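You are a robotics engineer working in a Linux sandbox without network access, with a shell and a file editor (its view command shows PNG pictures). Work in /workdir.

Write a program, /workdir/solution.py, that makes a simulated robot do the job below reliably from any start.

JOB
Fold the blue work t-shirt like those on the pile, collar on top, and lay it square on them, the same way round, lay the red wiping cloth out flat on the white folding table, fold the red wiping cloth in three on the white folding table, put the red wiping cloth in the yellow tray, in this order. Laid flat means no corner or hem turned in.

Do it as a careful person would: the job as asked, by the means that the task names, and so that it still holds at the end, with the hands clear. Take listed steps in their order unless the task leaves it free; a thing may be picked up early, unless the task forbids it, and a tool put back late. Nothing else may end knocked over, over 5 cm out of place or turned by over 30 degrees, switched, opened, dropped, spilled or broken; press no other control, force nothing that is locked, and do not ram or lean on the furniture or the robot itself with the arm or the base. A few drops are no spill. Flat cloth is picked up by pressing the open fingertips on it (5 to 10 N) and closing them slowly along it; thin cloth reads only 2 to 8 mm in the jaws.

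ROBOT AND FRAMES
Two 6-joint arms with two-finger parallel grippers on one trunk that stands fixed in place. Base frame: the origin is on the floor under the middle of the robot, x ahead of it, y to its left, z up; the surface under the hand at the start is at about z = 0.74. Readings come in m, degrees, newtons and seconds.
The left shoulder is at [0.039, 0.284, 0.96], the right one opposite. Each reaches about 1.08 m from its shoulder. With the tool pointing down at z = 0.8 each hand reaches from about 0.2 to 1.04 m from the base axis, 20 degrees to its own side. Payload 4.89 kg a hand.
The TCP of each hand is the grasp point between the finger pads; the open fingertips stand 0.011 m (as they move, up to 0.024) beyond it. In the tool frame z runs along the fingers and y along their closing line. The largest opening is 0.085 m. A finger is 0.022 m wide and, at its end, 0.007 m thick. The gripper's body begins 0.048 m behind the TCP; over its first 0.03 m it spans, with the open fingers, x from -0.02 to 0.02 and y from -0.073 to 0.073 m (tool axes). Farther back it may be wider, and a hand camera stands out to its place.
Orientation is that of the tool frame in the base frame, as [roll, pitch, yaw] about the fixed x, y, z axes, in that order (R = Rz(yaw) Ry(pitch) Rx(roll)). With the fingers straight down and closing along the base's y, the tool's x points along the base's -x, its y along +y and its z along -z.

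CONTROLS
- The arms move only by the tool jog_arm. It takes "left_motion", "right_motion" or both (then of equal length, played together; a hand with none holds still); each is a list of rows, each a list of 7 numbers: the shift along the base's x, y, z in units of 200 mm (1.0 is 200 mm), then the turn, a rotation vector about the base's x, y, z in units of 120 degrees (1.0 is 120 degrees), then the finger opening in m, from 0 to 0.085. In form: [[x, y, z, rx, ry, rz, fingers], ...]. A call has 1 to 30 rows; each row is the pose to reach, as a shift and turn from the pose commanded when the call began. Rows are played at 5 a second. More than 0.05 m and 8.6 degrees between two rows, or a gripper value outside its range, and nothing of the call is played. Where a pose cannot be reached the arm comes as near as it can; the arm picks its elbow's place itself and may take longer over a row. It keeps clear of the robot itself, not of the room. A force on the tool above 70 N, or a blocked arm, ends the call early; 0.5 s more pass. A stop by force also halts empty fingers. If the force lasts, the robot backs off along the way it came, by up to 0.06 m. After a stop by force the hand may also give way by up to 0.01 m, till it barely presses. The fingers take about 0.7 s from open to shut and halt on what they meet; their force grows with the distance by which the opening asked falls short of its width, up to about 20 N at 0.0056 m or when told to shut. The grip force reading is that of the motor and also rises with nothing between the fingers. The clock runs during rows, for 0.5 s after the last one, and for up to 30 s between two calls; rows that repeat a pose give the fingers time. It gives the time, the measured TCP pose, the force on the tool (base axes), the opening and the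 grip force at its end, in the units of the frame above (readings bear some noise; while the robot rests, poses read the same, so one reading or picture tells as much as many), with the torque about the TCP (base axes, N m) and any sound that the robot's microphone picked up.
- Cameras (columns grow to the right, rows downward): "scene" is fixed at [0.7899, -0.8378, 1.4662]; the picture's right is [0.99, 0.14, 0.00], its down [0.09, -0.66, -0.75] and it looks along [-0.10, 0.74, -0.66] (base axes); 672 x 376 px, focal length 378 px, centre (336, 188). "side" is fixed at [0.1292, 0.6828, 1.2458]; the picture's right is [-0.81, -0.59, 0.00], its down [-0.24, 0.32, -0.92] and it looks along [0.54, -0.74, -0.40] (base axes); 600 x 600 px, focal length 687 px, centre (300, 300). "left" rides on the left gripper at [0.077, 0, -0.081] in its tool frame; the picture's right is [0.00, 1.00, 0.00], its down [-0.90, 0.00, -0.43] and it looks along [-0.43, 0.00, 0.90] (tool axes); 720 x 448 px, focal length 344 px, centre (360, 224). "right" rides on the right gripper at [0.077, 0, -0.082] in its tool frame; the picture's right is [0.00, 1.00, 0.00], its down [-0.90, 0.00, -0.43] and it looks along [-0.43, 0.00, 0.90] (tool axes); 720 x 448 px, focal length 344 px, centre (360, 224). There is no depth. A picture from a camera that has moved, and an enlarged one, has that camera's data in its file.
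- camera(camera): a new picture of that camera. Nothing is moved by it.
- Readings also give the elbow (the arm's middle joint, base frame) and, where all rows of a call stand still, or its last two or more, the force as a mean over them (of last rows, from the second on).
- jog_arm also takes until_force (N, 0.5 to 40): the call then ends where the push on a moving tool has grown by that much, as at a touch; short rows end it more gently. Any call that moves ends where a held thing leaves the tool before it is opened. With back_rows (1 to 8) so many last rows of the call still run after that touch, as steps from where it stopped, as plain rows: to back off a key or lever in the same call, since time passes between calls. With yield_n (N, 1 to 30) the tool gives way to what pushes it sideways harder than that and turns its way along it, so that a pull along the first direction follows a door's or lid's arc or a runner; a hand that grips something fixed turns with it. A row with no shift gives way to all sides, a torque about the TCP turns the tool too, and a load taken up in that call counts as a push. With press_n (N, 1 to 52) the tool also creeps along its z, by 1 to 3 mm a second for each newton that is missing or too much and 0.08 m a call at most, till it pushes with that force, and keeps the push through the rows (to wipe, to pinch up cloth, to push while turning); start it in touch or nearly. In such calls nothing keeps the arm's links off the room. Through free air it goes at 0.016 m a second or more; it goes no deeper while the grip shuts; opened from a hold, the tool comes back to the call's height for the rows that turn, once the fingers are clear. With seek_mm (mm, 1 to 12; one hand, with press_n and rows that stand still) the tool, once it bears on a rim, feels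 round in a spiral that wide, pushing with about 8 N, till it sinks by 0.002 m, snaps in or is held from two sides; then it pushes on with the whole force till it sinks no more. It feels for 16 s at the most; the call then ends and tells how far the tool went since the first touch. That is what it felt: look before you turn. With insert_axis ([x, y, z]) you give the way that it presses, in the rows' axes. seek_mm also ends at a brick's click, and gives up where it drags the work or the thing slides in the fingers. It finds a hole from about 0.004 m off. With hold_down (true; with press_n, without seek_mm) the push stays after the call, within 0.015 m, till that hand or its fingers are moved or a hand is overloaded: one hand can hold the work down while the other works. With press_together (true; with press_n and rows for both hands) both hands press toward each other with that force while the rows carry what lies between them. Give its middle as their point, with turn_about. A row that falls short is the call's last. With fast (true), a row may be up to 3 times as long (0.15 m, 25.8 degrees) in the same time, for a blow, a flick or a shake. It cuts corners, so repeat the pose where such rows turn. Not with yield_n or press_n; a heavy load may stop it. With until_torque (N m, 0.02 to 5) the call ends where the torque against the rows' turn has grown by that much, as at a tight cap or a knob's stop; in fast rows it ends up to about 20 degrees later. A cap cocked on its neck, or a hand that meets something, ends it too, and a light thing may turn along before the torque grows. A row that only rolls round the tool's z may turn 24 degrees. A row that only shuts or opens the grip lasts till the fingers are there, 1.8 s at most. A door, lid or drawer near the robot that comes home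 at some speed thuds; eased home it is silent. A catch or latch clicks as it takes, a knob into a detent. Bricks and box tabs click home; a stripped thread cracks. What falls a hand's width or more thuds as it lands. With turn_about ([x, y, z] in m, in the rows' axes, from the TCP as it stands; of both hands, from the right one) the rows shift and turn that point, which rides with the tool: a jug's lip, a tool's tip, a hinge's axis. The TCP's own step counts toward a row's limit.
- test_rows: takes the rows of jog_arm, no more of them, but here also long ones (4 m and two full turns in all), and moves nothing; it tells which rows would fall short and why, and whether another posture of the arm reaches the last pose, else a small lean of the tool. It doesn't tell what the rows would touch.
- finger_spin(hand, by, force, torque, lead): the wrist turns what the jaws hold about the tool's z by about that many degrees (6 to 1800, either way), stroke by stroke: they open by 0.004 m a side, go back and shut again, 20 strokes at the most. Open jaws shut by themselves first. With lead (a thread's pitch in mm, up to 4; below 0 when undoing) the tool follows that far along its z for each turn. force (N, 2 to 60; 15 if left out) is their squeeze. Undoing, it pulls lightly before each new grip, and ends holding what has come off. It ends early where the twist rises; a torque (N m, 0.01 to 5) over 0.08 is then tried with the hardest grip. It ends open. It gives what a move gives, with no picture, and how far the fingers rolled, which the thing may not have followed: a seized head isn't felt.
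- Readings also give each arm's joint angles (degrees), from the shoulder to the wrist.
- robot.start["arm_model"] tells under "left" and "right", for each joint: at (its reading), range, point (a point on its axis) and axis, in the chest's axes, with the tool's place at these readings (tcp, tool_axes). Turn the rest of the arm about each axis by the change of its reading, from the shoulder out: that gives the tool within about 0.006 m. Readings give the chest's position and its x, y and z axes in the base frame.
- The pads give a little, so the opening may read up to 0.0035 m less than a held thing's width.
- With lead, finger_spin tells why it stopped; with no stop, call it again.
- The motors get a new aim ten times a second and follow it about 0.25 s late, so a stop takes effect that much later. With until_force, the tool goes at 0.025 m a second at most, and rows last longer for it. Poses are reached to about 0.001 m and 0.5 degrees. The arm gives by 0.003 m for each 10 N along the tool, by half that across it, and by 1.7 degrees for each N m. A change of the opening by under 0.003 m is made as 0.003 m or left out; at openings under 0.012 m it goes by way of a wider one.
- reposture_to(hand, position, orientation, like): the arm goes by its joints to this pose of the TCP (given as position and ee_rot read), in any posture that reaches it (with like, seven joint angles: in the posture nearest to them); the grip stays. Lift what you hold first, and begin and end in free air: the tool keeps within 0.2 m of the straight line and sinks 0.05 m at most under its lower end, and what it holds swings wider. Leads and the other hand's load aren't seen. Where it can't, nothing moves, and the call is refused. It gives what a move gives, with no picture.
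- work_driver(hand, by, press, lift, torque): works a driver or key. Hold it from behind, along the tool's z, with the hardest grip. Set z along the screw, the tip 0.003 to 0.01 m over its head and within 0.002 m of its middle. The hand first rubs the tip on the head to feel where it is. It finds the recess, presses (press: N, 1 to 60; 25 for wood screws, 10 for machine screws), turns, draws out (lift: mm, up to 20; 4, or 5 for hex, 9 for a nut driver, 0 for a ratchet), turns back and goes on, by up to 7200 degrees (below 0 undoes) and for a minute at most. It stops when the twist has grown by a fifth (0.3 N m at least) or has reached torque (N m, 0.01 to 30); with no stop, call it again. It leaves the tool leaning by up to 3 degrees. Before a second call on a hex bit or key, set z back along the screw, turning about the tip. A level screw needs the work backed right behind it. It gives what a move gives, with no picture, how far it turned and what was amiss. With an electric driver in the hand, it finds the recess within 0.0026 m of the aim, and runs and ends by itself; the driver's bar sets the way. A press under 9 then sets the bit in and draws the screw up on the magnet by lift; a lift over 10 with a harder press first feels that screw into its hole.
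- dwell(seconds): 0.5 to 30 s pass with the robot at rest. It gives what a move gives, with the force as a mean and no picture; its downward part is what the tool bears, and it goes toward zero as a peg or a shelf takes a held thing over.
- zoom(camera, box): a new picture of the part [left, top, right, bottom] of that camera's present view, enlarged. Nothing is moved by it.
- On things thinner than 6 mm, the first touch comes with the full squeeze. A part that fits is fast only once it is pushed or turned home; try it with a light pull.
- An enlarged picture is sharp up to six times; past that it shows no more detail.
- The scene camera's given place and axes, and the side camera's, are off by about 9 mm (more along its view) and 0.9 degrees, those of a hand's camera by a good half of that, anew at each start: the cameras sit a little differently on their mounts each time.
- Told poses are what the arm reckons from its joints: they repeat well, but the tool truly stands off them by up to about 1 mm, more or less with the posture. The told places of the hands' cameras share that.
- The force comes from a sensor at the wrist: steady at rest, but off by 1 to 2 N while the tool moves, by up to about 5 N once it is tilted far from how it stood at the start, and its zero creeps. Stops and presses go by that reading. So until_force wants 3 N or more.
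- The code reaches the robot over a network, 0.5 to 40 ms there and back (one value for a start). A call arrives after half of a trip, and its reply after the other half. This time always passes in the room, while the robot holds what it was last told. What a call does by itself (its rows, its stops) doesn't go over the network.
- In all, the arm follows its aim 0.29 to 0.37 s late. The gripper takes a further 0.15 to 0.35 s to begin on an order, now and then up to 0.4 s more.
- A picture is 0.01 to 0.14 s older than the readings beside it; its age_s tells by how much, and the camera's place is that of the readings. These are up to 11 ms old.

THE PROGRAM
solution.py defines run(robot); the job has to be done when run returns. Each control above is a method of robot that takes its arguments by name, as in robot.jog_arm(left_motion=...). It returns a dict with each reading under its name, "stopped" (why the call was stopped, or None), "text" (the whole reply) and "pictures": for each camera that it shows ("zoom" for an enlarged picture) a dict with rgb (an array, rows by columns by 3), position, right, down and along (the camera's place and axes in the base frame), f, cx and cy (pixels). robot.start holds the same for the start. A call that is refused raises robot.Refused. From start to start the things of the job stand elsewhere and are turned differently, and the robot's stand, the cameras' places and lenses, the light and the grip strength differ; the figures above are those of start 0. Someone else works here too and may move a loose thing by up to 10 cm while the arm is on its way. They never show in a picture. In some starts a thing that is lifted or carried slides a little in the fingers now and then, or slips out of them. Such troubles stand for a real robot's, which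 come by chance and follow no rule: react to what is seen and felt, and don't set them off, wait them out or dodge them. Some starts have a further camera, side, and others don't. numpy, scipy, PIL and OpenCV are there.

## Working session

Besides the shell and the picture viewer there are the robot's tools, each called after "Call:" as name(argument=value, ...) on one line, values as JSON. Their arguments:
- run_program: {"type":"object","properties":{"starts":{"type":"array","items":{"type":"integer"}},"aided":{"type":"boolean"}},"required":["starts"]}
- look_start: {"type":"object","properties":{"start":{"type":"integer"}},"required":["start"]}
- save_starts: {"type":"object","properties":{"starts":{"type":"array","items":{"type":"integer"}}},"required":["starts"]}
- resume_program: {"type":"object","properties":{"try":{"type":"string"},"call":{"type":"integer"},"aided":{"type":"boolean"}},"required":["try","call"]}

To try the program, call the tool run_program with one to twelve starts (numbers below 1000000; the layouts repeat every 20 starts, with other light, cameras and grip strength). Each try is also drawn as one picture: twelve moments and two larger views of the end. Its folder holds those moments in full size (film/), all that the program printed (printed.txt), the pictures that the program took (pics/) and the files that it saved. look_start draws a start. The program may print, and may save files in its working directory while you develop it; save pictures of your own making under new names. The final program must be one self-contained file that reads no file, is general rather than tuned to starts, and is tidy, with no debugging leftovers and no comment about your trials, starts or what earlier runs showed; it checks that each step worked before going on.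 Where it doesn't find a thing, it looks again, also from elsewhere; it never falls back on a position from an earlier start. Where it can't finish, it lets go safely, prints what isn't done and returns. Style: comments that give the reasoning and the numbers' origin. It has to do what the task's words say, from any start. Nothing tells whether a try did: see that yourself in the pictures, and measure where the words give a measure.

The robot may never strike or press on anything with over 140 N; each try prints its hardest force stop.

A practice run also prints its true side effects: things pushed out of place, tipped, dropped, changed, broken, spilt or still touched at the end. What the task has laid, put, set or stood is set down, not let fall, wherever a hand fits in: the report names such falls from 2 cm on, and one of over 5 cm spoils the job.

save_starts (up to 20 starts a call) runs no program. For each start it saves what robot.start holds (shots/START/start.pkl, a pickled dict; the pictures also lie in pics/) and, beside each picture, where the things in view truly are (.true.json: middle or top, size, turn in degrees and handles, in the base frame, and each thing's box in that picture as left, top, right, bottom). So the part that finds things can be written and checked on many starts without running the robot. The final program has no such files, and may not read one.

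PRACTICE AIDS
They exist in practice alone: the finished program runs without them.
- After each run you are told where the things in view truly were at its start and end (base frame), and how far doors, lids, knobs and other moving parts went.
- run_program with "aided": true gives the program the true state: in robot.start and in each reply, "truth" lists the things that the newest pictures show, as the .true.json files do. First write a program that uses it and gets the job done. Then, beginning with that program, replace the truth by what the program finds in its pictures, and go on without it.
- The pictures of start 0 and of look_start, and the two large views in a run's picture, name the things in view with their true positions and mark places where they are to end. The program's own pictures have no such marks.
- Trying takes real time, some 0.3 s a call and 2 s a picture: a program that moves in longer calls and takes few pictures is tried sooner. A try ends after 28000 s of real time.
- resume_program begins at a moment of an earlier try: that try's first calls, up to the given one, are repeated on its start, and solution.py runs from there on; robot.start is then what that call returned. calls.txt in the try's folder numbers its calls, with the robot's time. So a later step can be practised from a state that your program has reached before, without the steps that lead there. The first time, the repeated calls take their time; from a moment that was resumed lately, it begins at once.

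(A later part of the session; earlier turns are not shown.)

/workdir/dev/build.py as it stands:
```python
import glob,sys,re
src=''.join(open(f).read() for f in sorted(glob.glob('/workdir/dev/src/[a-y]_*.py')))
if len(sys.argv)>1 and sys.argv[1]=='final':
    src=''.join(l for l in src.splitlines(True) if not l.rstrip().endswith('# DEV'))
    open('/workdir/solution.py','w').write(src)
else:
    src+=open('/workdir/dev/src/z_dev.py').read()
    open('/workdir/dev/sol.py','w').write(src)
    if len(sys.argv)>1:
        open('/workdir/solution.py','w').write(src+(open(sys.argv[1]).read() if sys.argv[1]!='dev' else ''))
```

Call:
run_program(starts=[212,213,214,215,216,217,218,219,224,227,230,223], aided=true)

```text
start 212: the program ran to its end; ended at 441 s after 201 calls; force stops 0; side effects: none; picture: runs/084_start212/film.png
truly, at the start (base frame, m): blue work t-shirt middle [0.718, 0.21, 0.742], its own corners (two of the hem, then the upper outer ends) [[0.351, 0.459, 0.742], [0.351, -0.039, 0.742], [0.9, -0.152, 0.741], [0.9, 0.572, 0.741]], the middle of its top edge [1.032, 0.21, 0.742], 100% lying open; red wiping cloth middle [0.582, -0.16, 0.757], its own corners [[0.522, -0.105, 0.741], [0.476, -0.196, 0.741], [0.714, -0.207, 0.773], [0.578, -0.05, 0.741]], 33% lying open; white folding table top [0.705, 0.212, 0.74], turned 90.0 degrees; wiper tray top [0.855, -0.295, 0.744], turned -90.0 degrees; yellow tray middle [0.855, -0.295, 0.755], turned -90.0 degrees; green plug middle [0.461, -0.528, 0.747], turned 90.0 degrees; green lead middle [0.571, -0.56, 0.743]
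truly, at the end (base frame, m): blue work t-shirt middle [0.524, 0.645, 0.791], its own corners (two of the hem, then the upper outer ends) [[0.671, 0.699, 0.792], [0.676, 0.591, 0.785], [0.599, 0.632, 0.784], [0.587, 0.575, 0.797]], the middle of its top edge [0.701, 0.63, 0.781], 27% lying open; red wiping cloth middle [0.852, -0.29, 0.747], its own corners [[0.722, -0.351, 0.745], [0.984, -0.349, 0.745], [0.982, -0.243, 0.747], [0.721, -0.241, 0.747]], 37% lying open; white folding table top [0.705, 0.212, 0.74], turned 90.0 degrees; wiper tray top [0.853, -0.297, 0.744], turned -90.0 degrees; folded blue t-shirt middle [0.546, 0.645, 0.769], turned -90.0 degrees; folded blue t-shirt middle [0.551, 0.649, 0.75], turned -92.0 degrees

start 213: the program ran to its end; ended at 314 s after 130 calls; force stops 0; side effects: none; picture: runs/084_start213/film.png
truly, at the start (base frame, m): blue work t-shirt middle [0.568, 0.11, 0.742], its own corners (two of the hem, then the upper outer ends) [[0.201, 0.359, 0.742], [0.201, -0.139, 0.742], [0.75, -0.252, 0.741], [0.75, 0.472, 0.741]], the middle of its top edge [0.882, 0.11, 0.742], 100% lying open; red wiping cloth middle [0.433, -0.26, 0.756], its own corners [[0.372, -0.206, 0.741], [0.326, -0.296, 0.741], [0.564, -0.299, 0.741], [0.429, -0.152, 0.741]], 34% lying open; white folding table top [0.555, 0.112, 0.74], turned 90.0 degrees; wiper tray top [0.774, -0.466, 0.744], turned -177.0 degrees; yellow tray middle [0.774, -0.466, 0.755], turned -177.0 degrees
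truly, at the end (base frame, m): blue work t-shirt middle [0.359, 0.541, 0.791], its own corners (two of the hem, then the upper outer ends) [[0.506, 0.604, 0.785], [0.509, 0.501, 0.793], [0.443, 0.529, 0.784], [0.436, 0.551, 0.801]], the middle of its top edge [0.538, 0.539, 0.781], 28% lying open; red wiping cloth middle [0.782, -0.465, 0.747], its own corners [[0.727, -0.329, 0.745], [0.721, -0.593, 0.746], [0.826, -0.598, 0.748], [0.831, -0.334, 0.748]], 38% lying open; white folding table top [0.555, 0.112, 0.74], turned 90.0 degrees; wiper tray top [0.775, -0.467, 0.744], turned -178.0 degrees; folded blue t-shirt middle [0.377, 0.541, 0.769], turned -89.0 degrees; folded blue t-shirt middle [0.382, 0.544, 0.75], turned -91.0 degrees; yellow tray middle [0.775, -0.467, 0.755], turned -178.0 degrees

start 214: the program ran to its end; ended at 687 s after 304 calls; force stops 0; side effects: none; picture: runs/084_start214/film.png
truly, at the start (base frame, m): blue work t-shirt middle [0.718, 0.16, 0.742], its own corners (two of the hem, then the upper outer ends) [[0.351, 0.409, 0.742], [0.351, -0.089, 0.742], [0.9, -0.202, 0.741], [0.9, 0.522, 0.741]], the middle of its top edge [1.032, 0.16, 0.742], 100% lying open; red wiping cloth middle [0.583, -0.21, 0.756], its own corners [[0.522, -0.156, 0.741], [0.476, -0.246, 0.741], [0.714, -0.249, 0.741], [0.579, -0.102, 0.741]], 34% lying open; white folding table top [0.705, 0.162, 0.74], turned 90.0 degrees; wiper tray top [0.883, -0.418, 0.744], turned 87.0 degrees
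truly, at the end (base frame, m): blue work t-shirt middle [0.532, 0.608, 0.792], its own corners (two of the hem, then the upper outer ends) [[0.685, 0.671, 0.784], [0.681, 0.58, 0.797], [0.605, 0.629, 0.783], [0.592, 0.547, 0.811]], the middle of its top edge [0.712, 0.602, 0.781], 27% lying open; red wiping cloth middle [0.878, -0.413, 0.752], its own corners [[0.749, -0.371, 0.749], [1.008, -0.379, 0.757], [0.994, -0.481, 0.754], [0.758, -0.435, 0.745]], 29% lying open; white folding table top [0.705, 0.162, 0.74], turned 90.0 degrees; wiper tray top [0.876, -0.42, 0.744], turned 87.0 degrees; folded blue t-shirt middle [0.554, 0.605, 0.769], turned -90.0 degrees; folded blue t-shirt middle [0.56, 0.609, 0.75], turned -92.0 degrees

start 215: the program ran to its end; ended at 388 s after 160 calls; force stops 0; side effects: none; picture: runs/084_start215/film.png
truly, at the start (base frame, m): blue work t-shirt middle [0.668, 0.21, 0.742], its own corners (two of the hem, then the upper outer ends) [[0.301, 0.459, 0.742], [0.301, -0.039, 0.742], [0.85, -0.152, 0.741], [0.85, 0.572, 0.741]], the middle of its top edge [0.982, 0.21, 0.742], 100% lying open; red wiping cloth middle [0.533, -0.16, 0.756], its own corners [[0.472, -0.106, 0.741], [0.426, -0.196, 0.741], [0.664, -0.199, 0.741], [0.529, -0.052, 0.741]], 34% lying open; white folding table top [0.655, 0.212, 0.74], turned 90.0 degrees; wiper tray top [0.847, -0.373, 0.744], turned 18.0 degrees; green plug middle [0.411, -0.528, 0.747], turned 90.0 degrees; green lead middle [0.521, -0.56, 0.743]
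truly, at the end (base frame, m): blue work t-shirt middle [0.497, 0.664, 0.791], its own corners (two of the hem, then the upper outer ends) [[0.642, 0.732, 0.791], [0.653, 0.613, 0.787], [0.569, 0.646, 0.784], [0.579, 0.635, 0.796]], the middle of its top edge [0.678, 0.664, 0.781], 28% lying open; red wiping cloth middle [0.849, -0.37, 0.75], its own corners [[0.745, -0.27, 0.749], [0.843, -0.51, 0.746], [0.926, -0.48, 0.75], [0.865, -0.247, 0.774]], 37% lying open; white folding table top [0.655, 0.212, 0.74], turned 90.0 degrees; wiper tray top [0.846, -0.375, 0.744], turned 18.0 degrees; folded blue t-shirt middle [0.518, 0.657, 0.769], turned -89.0 degrees; folded blue t-shirt middle [0.524, 0.663, 0.75], turned -92.0 degrees

start 216: the program ran to its end; ended at 355 s after 151 calls; force stops 0; side effects: none; picture: runs/084_start216/film.png
truly, at the start (base frame, m): blue work t-shirt middle [0.618, 0.06, 0.742], its own corners (two of the hem, then the upper outer ends) [[0.251, 0.309, 0.742], [0.251, -0.189, 0.742], [0.8, -0.302, 0.741], [0.8, 0.422, 0.741]], the middle of its top edge [0.932, 0.06, 0.742], 100% lying open; red wiping cloth middle [0.482, -0.31, 0.757], its own corners [[0.422, -0.255, 0.741], [0.376, -0.346, 0.741], [0.614, -0.357, 0.773], [0.478, -0.2, 0.741]], 33% lying open; white folding table top [0.605, 0.062, 0.74], turned 90.0 degrees; wiper tray top [0.755, -0.445, 0.744], turned -90.0 degrees; yellow tray middle [0.755, -0.445, 0.755], turned -90.0 degrees
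truly, at the end (base frame, m): blue work t-shirt middle [0.413, 0.489, 0.792], its own corners (two of the hem, then the upper outer ends) [[0.553, 0.578, 0.787], [0.559, 0.445, 0.785], [0.501, 0.497, 0.797], [0.51, 0.498, 0.802]], the middle of its top edge [0.584, 0.473, 0.781], 29% lying open; red wiping cloth middle [0.758, -0.444, 0.75], its own corners [[0.889, -0.407, 0.757], [0.627, -0.414, 0.766], [0.627, -0.491, 0.749], [0.875, -0.45, 0.745]], 34% lying open; white folding table top [0.605, 0.062, 0.74], turned 90.0 degrees; wiper tray top [0.755, -0.445, 0.744], turned -90.0 degrees; folded blue t-shirt middle [0.43, 0.483, 0.769], turned -90.0 degrees; folded blue t-shirt middle [0.436, 0.488, 0.75], turned -93.0 degrees; yellow tray middle [0.755, -0.445, 0.755], turned -90.0 degrees

start 217: the program ran to its end; ended at 644 s after 288 calls; force stops 0; side effects: none; picture: runs/084_start217/film.png
truly, at the start (base frame, m): blue work t-shirt middle [0.668, 0.16, 0.742], its own corners (two of the hem, then the upper outer ends) [[0.301, 0.409, 0.742], [0.301, -0.089, 0.742], [0.85, -0.202, 0.741], [0.85, 0.522, 0.741]], the middle of its top edge [0.982, 0.16, 0.742], 100% lying open; red wiping cloth middle [0.532, -0.21, 0.757], its own corners [[0.472, -0.155, 0.741], [0.426, -0.246, 0.741], [0.664, -0.257, 0.773], [0.528, -0.1, 0.741]], 33% lying open; white folding table top [0.655, 0.162, 0.74], turned 90.0 degrees; wiper tray top [0.805, -0.345, 0.744], turned -90.0 degrees; yellow tray middle [0.805, -0.345, 0.755], turned -90.0 degrees; green lead middle [0.521, -0.61, 0.743]; green plug middle [0.411, -0.578, 0.747], turned 90.0 degrees; folded blue t-shirt middle [0.499, 0.584, 0.769], turned -87.0 degrees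; green plug middle [0.411, -0.642, 0.747], turned 90.0 degrees; folded blue t-shirt middle [0.505, 0.591, 0.75], turned -90.0 degrees
truly, at the end (base frame, m): blue work t-shirt middle [0.496, 0.587, 0.791], its own corners (two of the hem, then the upper outer ends) [[0.645, 0.664, 0.785], [0.635, 0.548, 0.795], [0.595, 0.594, 0.785], [0.575, 0.62, 0.8]], the middle of its top edge [0.671, 0.594, 0.781], 29% lying open; red wiping cloth middle [0.803, -0.342, 0.747], its own corners [[0.931, -0.4, 0.746], [0.671, -0.395, 0.745], [0.677, -0.289, 0.755], [0.929, -0.298, 0.762]], 38% lying open; white folding table top [0.655, 0.162, 0.74], turned 90.0 degrees; wiper tray top [0.804, -0.347, 0.744], turned -90.0 degrees; folded blue t-shirt middle [0.512, 0.581, 0.769], turned -88.0 degrees; folded blue t-shirt middle [0.517, 0.586, 0.75], turned -90.0 degrees

start 218: the program ran to its end; ended at 324 s after 140 calls; force stops 0; side effects: none; picture: runs/084_start218/film.png
truly, at the start (base frame, m): blue work t-shirt middle [0.618, 0.16, 0.742], its own corners (two of the hem, then the upper outer ends) [[0.251, 0.409, 0.742], [0.251, -0.089, 0.742], [0.8, -0.202, 0.741], [0.8, 0.522, 0.741]], the middle of its top edge [0.932, 0.16, 0.742], 100% lying open; red wiping cloth middle [0.482, -0.21, 0.757], its own corners [[0.422, -0.155, 0.741], [0.376, -0.246, 0.741], [0.614, -0.257, 0.773], [0.478, -0.1, 0.741]], 33% lying open; white folding table top [0.605, 0.162, 0.74], turned 90.0 degrees; wiper tray top [0.755, -0.345, 0.744], turned -90.0 degrees; yellow tray middle [0.755, -0.345, 0.755], turned -90.0 degrees; green lead middle [0.471, -0.61, 0.743]
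truly, at the end (base frame, m): blue work t-shirt middle [0.422, 0.61, 0.792], its own corners (two of the hem, then the upper outer ends) [[0.564, 0.694, 0.787], [0.578, 0.574, 0.788], [0.498, 0.623, 0.789], [0.509, 0.605, 0.799]], the middle of its top edge [0.601, 0.61, 0.781], 28% lying open; red wiping cloth middle [0.753, -0.339, 0.747], its own corners [[0.886, -0.296, 0.748], [0.625, -0.288, 0.751], [0.614, -0.391, 0.745], [0.879, -0.401, 0.745]], 38% lying open; white folding table top [0.605, 0.162, 0.74], turned 90.0 degrees; wiper tray top [0.755, -0.346, 0.744], turned -90.0 degrees; folded blue t-shirt middle [0.446, 0.604, 0.769], turned -87.0 degrees; folded blue t-shirt middle [0.451, 0.606, 0.75], turned -89.0 degrees; yellow tray middle [0.755, -0.346, 0.755], turned -90.0 degrees

start 219: the program ran to its end; ended at 332 s after 142 calls; force stops 0; side effects: none; picture: runs/084_start219/film.png
truly, at the start (base frame, m): blue work t-shirt middle [0.568, 0.11, 0.742], its own corners (two of the hem, then the upper outer ends) [[0.201, 0.359, 0.742], [0.201, -0.139, 0.742], [0.751, -0.252, 0.741], [0.75, 0.472, 0.741]], the middle of its top edge [0.881, 0.11, 0.742], 100% lying open; red wiping cloth middle [0.432, -0.26, 0.757], its own corners [[0.372, -0.205, 0.741], [0.326, -0.296, 0.741], [0.564, -0.307, 0.773], [0.428, -0.15, 0.741]], 33% lying open; white folding table top [0.555, 0.113, 0.74], turned 90.0 degrees; wiper tray top [0.705, -0.395, 0.744], turned -90.0 degrees; yellow tray middle [0.705, -0.395, 0.755], turned -90.0 degrees; green lead middle [0.421, -0.66, 0.743]; green plug middle [0.311, -0.628, 0.747], turned 90.0 degrees
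truly, at the end (base frame, m): blue work t-shirt middle [0.347, 0.555, 0.793], its own corners (two of the hem, then the upper outer ends) [[0.489, 0.608, 0.788], [0.485, 0.521, 0.798], [0.422, 0.541, 0.793], [0.436, 0.553, 0.807]], the middle of its top edge [0.524, 0.559, 0.781], 27% lying open; red wiping cloth middle [0.703, -0.395, 0.748], its own corners [[0.83, -0.347, 0.749], [0.585, -0.339, 0.756], [0.573, -0.426, 0.746], [0.83, -0.464, 0.745]], 37% lying open; white folding table top [0.555, 0.113, 0.74], turned 90.0 degrees; wiper tray top [0.706, -0.397, 0.744], turned -90.0 degrees; folded blue t-shirt middle [0.37, 0.551, 0.769], turned -88.0 degrees; folded blue t-shirt middle [0.375, 0.555, 0.75], turned -91.0 degrees; yellow tray middle [0.706, -0.397, 0.755], turned -90.0 degrees

start 224: the program ran to its end; ended at 322 s after 140 calls; force stops 0; side effects: none; picture: runs/084_start224/film.png
truly, at the start (base frame, m): blue work t-shirt middle [0.618, 0.16, 0.742], its own corners (two of the hem, then the upper outer ends) [[0.251, 0.409, 0.742], [0.251, -0.089, 0.742], [0.8, -0.202, 0.741], [0.8, 0.522, 0.741]], the middle of its top edge [0.932, 0.16, 0.742], 100% lying open; red wiping cloth middle [0.482, -0.21, 0.757], its own corners [[0.422, -0.155, 0.741], [0.376, -0.246, 0.741], [0.614, -0.257, 0.773], [0.478, -0.1, 0.741]], 33% lying open; white folding table top [0.605, 0.162, 0.74], turned 90.0 degrees; wiper tray top [0.755, -0.345, 0.744], turned -90.0 degrees; yellow tray middle [0.755, -0.345, 0.755], turned -90.0 degrees; green lead middle [0.471, -0.61, 0.743]; green plug middle [0.361, -0.578, 0.747], turned 90.0 degrees
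truly, at the end (base frame, m): blue work t-shirt middle [0.425, 0.605, 0.792], its own corners (two of the hem, then the upper outer ends) [[0.574, 0.646, 0.785], [0.58, 0.561, 0.793], [0.493, 0.608, 0.792], [0.493, 0.553, 0.8]], the middle of its top edge [0.605, 0.602, 0.781], 28% lying open; red wiping cloth middle [0.755, -0.336, 0.747], its own corners [[0.62, -0.399, 0.745], [0.878, -0.399, 0.745], [0.884, -0.285, 0.768], [0.63, -0.29, 0.746]], 39% lying open; white folding table top [0.605, 0.162, 0.74], turned 90.0 degrees; wiper tray top [0.756, -0.347, 0.744], turned -90.0 degrees; folded blue t-shirt middle [0.447, 0.605, 0.769], turned -90.0 degrees; folded blue t-shirt middle [0.453, 0.61, 0.75], turned -93.0 degrees; yellow tray middle [0.756, -0.347, 0.755], turned -90.0 degrees

start 227: the program ran to its end; ended at 390 s after 168 calls; force stops 0; side effects: none; picture: runs/084_start227/film.png
truly, at the start (base frame, m): blue work t-shirt middle [0.618, 0.21, 0.742], its own corners (two of the hem, then the upper outer ends) [[0.251, 0.459, 0.742], [0.251, -0.039, 0.742], [0.8, -0.152, 0.741], [0.8, 0.572, 0.741]], the middle of its top edge [0.932, 0.21, 0.742], 100% lying open; red wiping cloth middle [0.482, -0.16, 0.757], its own corners [[0.422, -0.105, 0.741], [0.376, -0.196, 0.741], [0.614, -0.207, 0.773], [0.478, -0.05, 0.741]], 33% lying open; white folding table top [0.605, 0.212, 0.74], turned 90.0 degrees; wiper tray top [0.755, -0.295, 0.744], turned -90.0 degrees; yellow tray middle [0.755, -0.295, 0.755], turned -90.0 degrees
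truly, at the end (base frame, m): blue work t-shirt middle [0.402, 0.641, 0.791], its own corners (two of the hem, then the upper outer ends) [[0.553, 0.756, 0.783], [0.554, 0.606, 0.793], [0.474, 0.685, 0.793], [0.481, 0.598, 0.793]], the middle of its top edge [0.582, 0.65, 0.781], 29% lying open; red wiping cloth middle [0.757, -0.293, 0.75], its own corners [[0.635, -0.367, 0.745], [0.858, -0.337, 0.751], [0.886, -0.252, 0.752], [0.629, -0.262, 0.767]], 36% lying open; white folding table top [0.605, 0.212, 0.74], turned 90.0 degrees; wiper tray top [0.754, -0.297, 0.744], turned -90.0 degrees; folded blue t-shirt middle [0.426, 0.642, 0.769], turned -84.0 degrees; folded blue t-shirt middle [0.43, 0.646, 0.75], turned -86.0 degrees; yellow tray middle [0.754, -0.297, 0.755], turned -90.0 degrees

start 230: the program ran to its end; ended at 645 s after 283 calls; force stops 0; side effects: none; picture: runs/084_start230/film.png
truly, at the start (base frame, m): blue work t-shirt middle [0.668, 0.16, 0.742], its own corners (two of the hem, then the upper outer ends) [[0.301, 0.409, 0.742], [0.301, -0.089, 0.742], [0.85, -0.202, 0.741], [0.85, 0.522, 0.741]], the middle of its top edge [0.982, 0.16, 0.742], 100% lying open; red wiping cloth middle [0.532, -0.21, 0.757], its own corners [[0.472, -0.155, 0.741], [0.426, -0.246, 0.741], [0.664, -0.257, 0.773], [0.528, -0.1, 0.741]], 33% lying open; white folding table top [0.655, 0.162, 0.74], turned 90.0 degrees; wiper tray top [0.805, -0.345, 0.744], turned -90.0 degrees; yellow tray middle [0.805, -0.345, 0.755], turned -90.0 degrees; folded blue t-shirt middle [0.49, 0.573, 0.769], turned -86.0 degrees; folded blue t-shirt middle [0.495, 0.58, 0.75], turned -88.0 degrees; green lead middle [0.521, -0.61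, 0.743]; green plug middle [0.411, -0.578, 0.747], turned 90.0 degrees
truly, at the end (base frame, m): blue work t-shirt middle [0.485, 0.568, 0.792], its own corners (two of the hem, then the upper outer ends) [[0.634, 0.636, 0.783], [0.632, 0.533, 0.795], [0.567, 0.538, 0.793], [0.561, 0.546, 0.805]], the middle of its top edge [0.663, 0.577, 0.781], 28% lying open; red wiping cloth middle [0.807, -0.336, 0.747], its own corners [[0.943, -0.385, 0.755], [0.682, -0.402, 0.745], [0.672, -0.299, 0.753], [0.91, -0.292, 0.773]], 39% lying open; white folding table top [0.655, 0.162, 0.74], turned 90.0 degrees; wiper tray top [0.804, -0.347, 0.744], turned -90.0 degrees; folded blue t-shirt middle [0.505, 0.569, 0.769], turned -86.0 degrees; folded blue t-shirt middle [0.51, 0.574, 0.75], turned -88.0 degrees

start 223: the program ran to its end; ended at 323 s after 132 calls; force stops 0; side effects: none; picture: runs/084_start223/film.png
truly, at the start (base frame, m): blue work t-shirt middle [0.668, 0.26, 0.742], its own corners (two of the hem, then the upper outer ends) [[0.301, 0.509, 0.742], [0.301, 0.011, 0.742], [0.85, -0.102, 0.741], [0.85, 0.622, 0.741]], the middle of its top edge [0.982, 0.26, 0.742], 100% lying open; red wiping cloth middle [0.532, -0.11, 0.757], its own corners [[0.472, -0.055, 0.741], [0.426, -0.146, 0.741], [0.664, -0.157, 0.773], [0.528, 0.0, 0.741]], 33% lying open; white folding table top [0.655, 0.262, 0.74], turned 90.0 degrees; wiper tray top [0.805, -0.245, 0.744], turned -90.0 degrees; yellow tray middle [0.805, -0.245, 0.755], turned -90.0 degrees
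truly, at the end (base frame, m): blue work t-shirt middle [0.492, 0.717, 0.792], its own corners (two of the hem, then the upper outer ends) [[0.644, 0.81, 0.791], [0.64, 0.678, 0.788], [0.568, 0.708, 0.784], [0.579, 0.724, 0.799]], the middle of its top edge [0.67, 0.718, 0.781], 28% lying open; red wiping cloth middle [0.808, -0.242, 0.747], its own corners [[0.674, -0.295, 0.755], [0.931, -0.307, 0.749], [0.939, -0.197, 0.758], [0.68, -0.187, 0.745]], 40% lying open; white folding table top [0.655, 0.262, 0.74], turned 90.0 degrees; wiper tray top [0.804, -0.246, 0.744], turned -90.0 degrees; folded blue t-shirt middle [0.513, 0.709, 0.769], turned -88.0 degrees; folded blue t-shirt middle [0.518, 0.714, 0.75], turned -91.0 degrees
```

```bash
cd /workdir; python3 dev/cl.py runs/084_*; python3 dev/meas.py runs/084_*; grep -h '^square' runs/084_*/log.txt | tr '\n' ' '; cat runs/084_*/printed.txt; cd dev; python3 build.py; cat packs.py; cat strips.py
```

```text
start212 244 362 L+18 557 S 702 S 707 S 706 L-21 679 S 697 S 682 S 681 L+21 722 S 761c2.0(7) R-89 764c1.7(6) 291f97 291f97 g7/6 g6/6 272f96
start213 249 L-18 692 S 754c1.0(10) R-24 751c1.4(11) 289f98 290f97 g8/7 g6/7 274f95
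start214 246 L-17 601 S 690 S 723 S 724 L+17 722 S 748c3.6(29) S 750c3.2(30) S 750c3.7(29) B-1 753c3.6(26) L-17 719 S 755c3.3(25) S 757c3.7(26) S 757c3.4(25) B1 763c3.9(24) B-1 764c2.4(9) L+17 680 S 759c2.7(7) S 759c2.6(6) S 760c2.5(7) B1 762c2.7(7) <flip> L+18 656 S 659 S 663 L-18 723 S 760c1.3(6) R-1 757c1.5(7) 284f99 285f99 g14/7 g4/6 202f80
start215 248 L-2 613 S 664 S 683 S 674 L+17 640 S 727c2.0(13) S 748c2.1(11) R7 745c1.9(11) 285f93 285f93 g3/6 g3/6 263f82
start216 241 349 L+18 391 L-21 663 S 743c4.8(61) S 752c1.0(5) R85 751c1.2(4) 248f95 249f95 g9/9 g4/4 238f92
start217 243 384 L+23 535 S 739c5.0(71) S 738c3.8(74) S 743c5.1(71) L-21 734c4.4(64) S 738c4.3(74) S 735c4.3(75) S 739c4.1(68) B-1 744c4.3(72) L-20 629 S 748c5.6(35) S 748c-(35) S 750c4.7(32) B-1 755c5.5(32) <flip> L+20 651 S 654 S 657 L-21 690 S 751c3.3(21) S 750c3.0(21) S 751c2.8(22) B1 760c1.7(17) R-84 759c1.8(19) R-11 760c2.3(17) 288f96 288f97 g7/8 g6/6 271f95
start218 243 524 L+22 711 S 757c1.3(12) R85 757c1.7(7) 288f96 288f96 g8/8 g6/7 274f94
start219 243 561 L+24 711 S 758c1.3(9) R86 754c1.4(13) 283f96 283f96 g9/4 g6/4 266f91
start223 244 375 L-14 477 L+21 693 S 760c1.4(5) 290f95 290f95 g7/7 g7/7 274f95
start224 241 472 L-15 750c1.3(4) S 754c1.2(4) R-8 752c1.4(7) 287f96 287f96 g9/8 g7/7 272f94
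start227 242 544 L+23 672 S 726c2.9(36) S 736c3.7(30) S 736c6.4(31) L+20 750c4.6(11) S 761c1.2(13) R-88 763c1.3(8) 272f93 273f93 g3/6 g3/5 249f87
start230 245 418 L+24 684 S 750c2.9(72) S 752c3.3(72) S 759c3.9(65) L-21 729c2.7(62) S 755c2.9(62) S 756c2.0(46) S 753c3.4(67) B1 762c-(61) L+21 678 S 759c3.2(52) S 759c3.0(71) S 760c3.0(58) B-1 767c3.0(65) <flip> L+21 655 S 661 S 662 L-21 741c4.3(40) S 753c2.3(36) S 753c2.6(33) S 754c1.8(34) B1 766c1.9(17) R-81 768c1.6(18) 291f96 292f96 g7/10 g6/6 275f95
084_start212  strip [288 278 270 264 280] gaps 0.0072 0.0080 | L 130 133 128 134 134 R 132 135 137 138 137 u -186 179
084_start213  strip [288 284 278 274 284] gaps 0.0075 0.0065 | L 134 134 139 140 138 R 135 137 146 151 151 u -182 181
084_start214  strip [270 270 267 260 266] gaps 0.0068 0.0072 | L 128 134 134 138 137 R 131 131 137 140 143 u -187 178
084_start215  strip [296 280 274 270 280] gaps 0.0072 0.0072 | L 132 134 144 149 144 R 133 135 140 146 147 u -183 180
084_start216  strip [276 275 276 276 277] gaps 0.0064 0.0060 | L 135 134 145 146 145 R 137 140 145 148 151 u -185 176
084_start217  strip [284 282 282 276 288] gaps 0.0064 0.0067 | L 136 138 141 146 147 R 132 134 145 153 155 u -183 181
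084_start218  strip [292 287 284 276 280] gaps 0.0065 0.0068 | L 138 136 139 143 139 R 134 134 144 147 146 u -186 175
084_start219  strip [278 278 276 270 278] gaps 0.0071 0.0084 | L 132 135 138 140 139 R 132 134 138 142 142 u -185 175
084_start223  strip [292 284 282 273 282] gaps 0.0067 0.0072 | L 136 137 142 149 143 R 136 135 139 141 144 u -184 178
084_start224  strip [284 278 272 270 278] gaps 0.0072 0.0072 | L 130 133 130 133 134 R 136 132 143 148 150 u -182 181
084_start227  strip [282 272 270 266 280] gaps 0.0076 0.0072 | L 130 133 146 151 145 R 134 141 149 152 153 u -188 176
084_start230  strip [292 282 276 272 288] gaps 0.0077 0.0071 | L 134 133 133 137 135 R 132 134 141 147 148 u -183 178
square 0.009 square 0.009 square 0.012 square 0.01 square 0.01 square 0.014 square 0.009 square 0.009 square 0.008 square 0.009 square 0.013 square 0.006 import sys,glob,re; sys.path.insert(0,'/workdir/dev')
from oview import *
ims=[];b2=[]
for d in sys.argv[1:]:
    L=open(d+'/log.txt').read()
    m=re.findall(r'before \[ *([-\d.]+) +([-\d.]+) *\] ([-\d.]+)',L)
    if not m: continue
    b=list(map(float,m[-1])); fs=sorted(glob.glob(d+'/pics/*left.png'))
    best=None
    for f in fs:
        p=load(f)
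        if np.hypot(*(p['position'][:2]-b[:2]))<0.006: best=f
    ims.append(crop(best,b[0]+0.003,b[1],0.79,0.21,0.001,(0.366,0.286,b[2]),0.19))
sheet(ims,3 if len(ims)==6 else min(len(ims),4))
"""strips.py RUN...: the strip before the carry and in the tray"""
import sys,glob,re; sys.path.insert(0,'/workdir/dev')
from oview import *
import sol
class E: pass
ims=[]
for d in sys.argv[2:]:
    got=[f for f in sorted(glob.glob(d+'/pics/*right.png')) if abs(load(f)['position'][2]-1.28)<0.004 and not f.endswith('000_right.png')]
    kinds=[l for l in open(d+'/log.txt') if re.match(r'(cloth|tray) \[|gaps',l)]
    looks=[]; first=None
    for l in kinds:
        if l.startswith('gaps'):
            if first is None: first=len(looks)-1
        else: looks.append(l)
    if first is None: continue
    cl=[k for k,l in enumerate(looks) if l.startswith('cloth')]
    after=[k for k in cl if k>first]
    for k in [first]+after[:1]:
        c=np.array(list(map(float,re.match(r'cloth \[ *([-\d.]+) +([-\d.]+)',looks[k]).groups())))
        # the picture whose red patch is nearest that place, from index k on
        for f in got[k:]:
            p=load(f); v=sol.View('right',p); e=E(); e.error={h:np.array(x) for h,x in errs(f).items()}
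            o=sol.outline_of(e,v,'red',0.003)
            if o is not None and np.linalg.norm((o.max(0)+o.min(0))/2-c)<0.02: break
        im=crop(f,c[0],c[1],0.745,0.17,0.0009 if len(sys.argv)<7 else 0.0013); cv2.putText(im,d[-7:],(3,14),0,0.5,(0,255,255),1); ims.append(im)
sheet(ims,int(sys.argv[1]))
```

```bash
cd /workdir; python3 dev/packs.py runs/084_* && cp dev/m.png dev/m_packs.png; cd dev; python3 strips.py 6 ../runs/084_*
```

```text
(no output)
```

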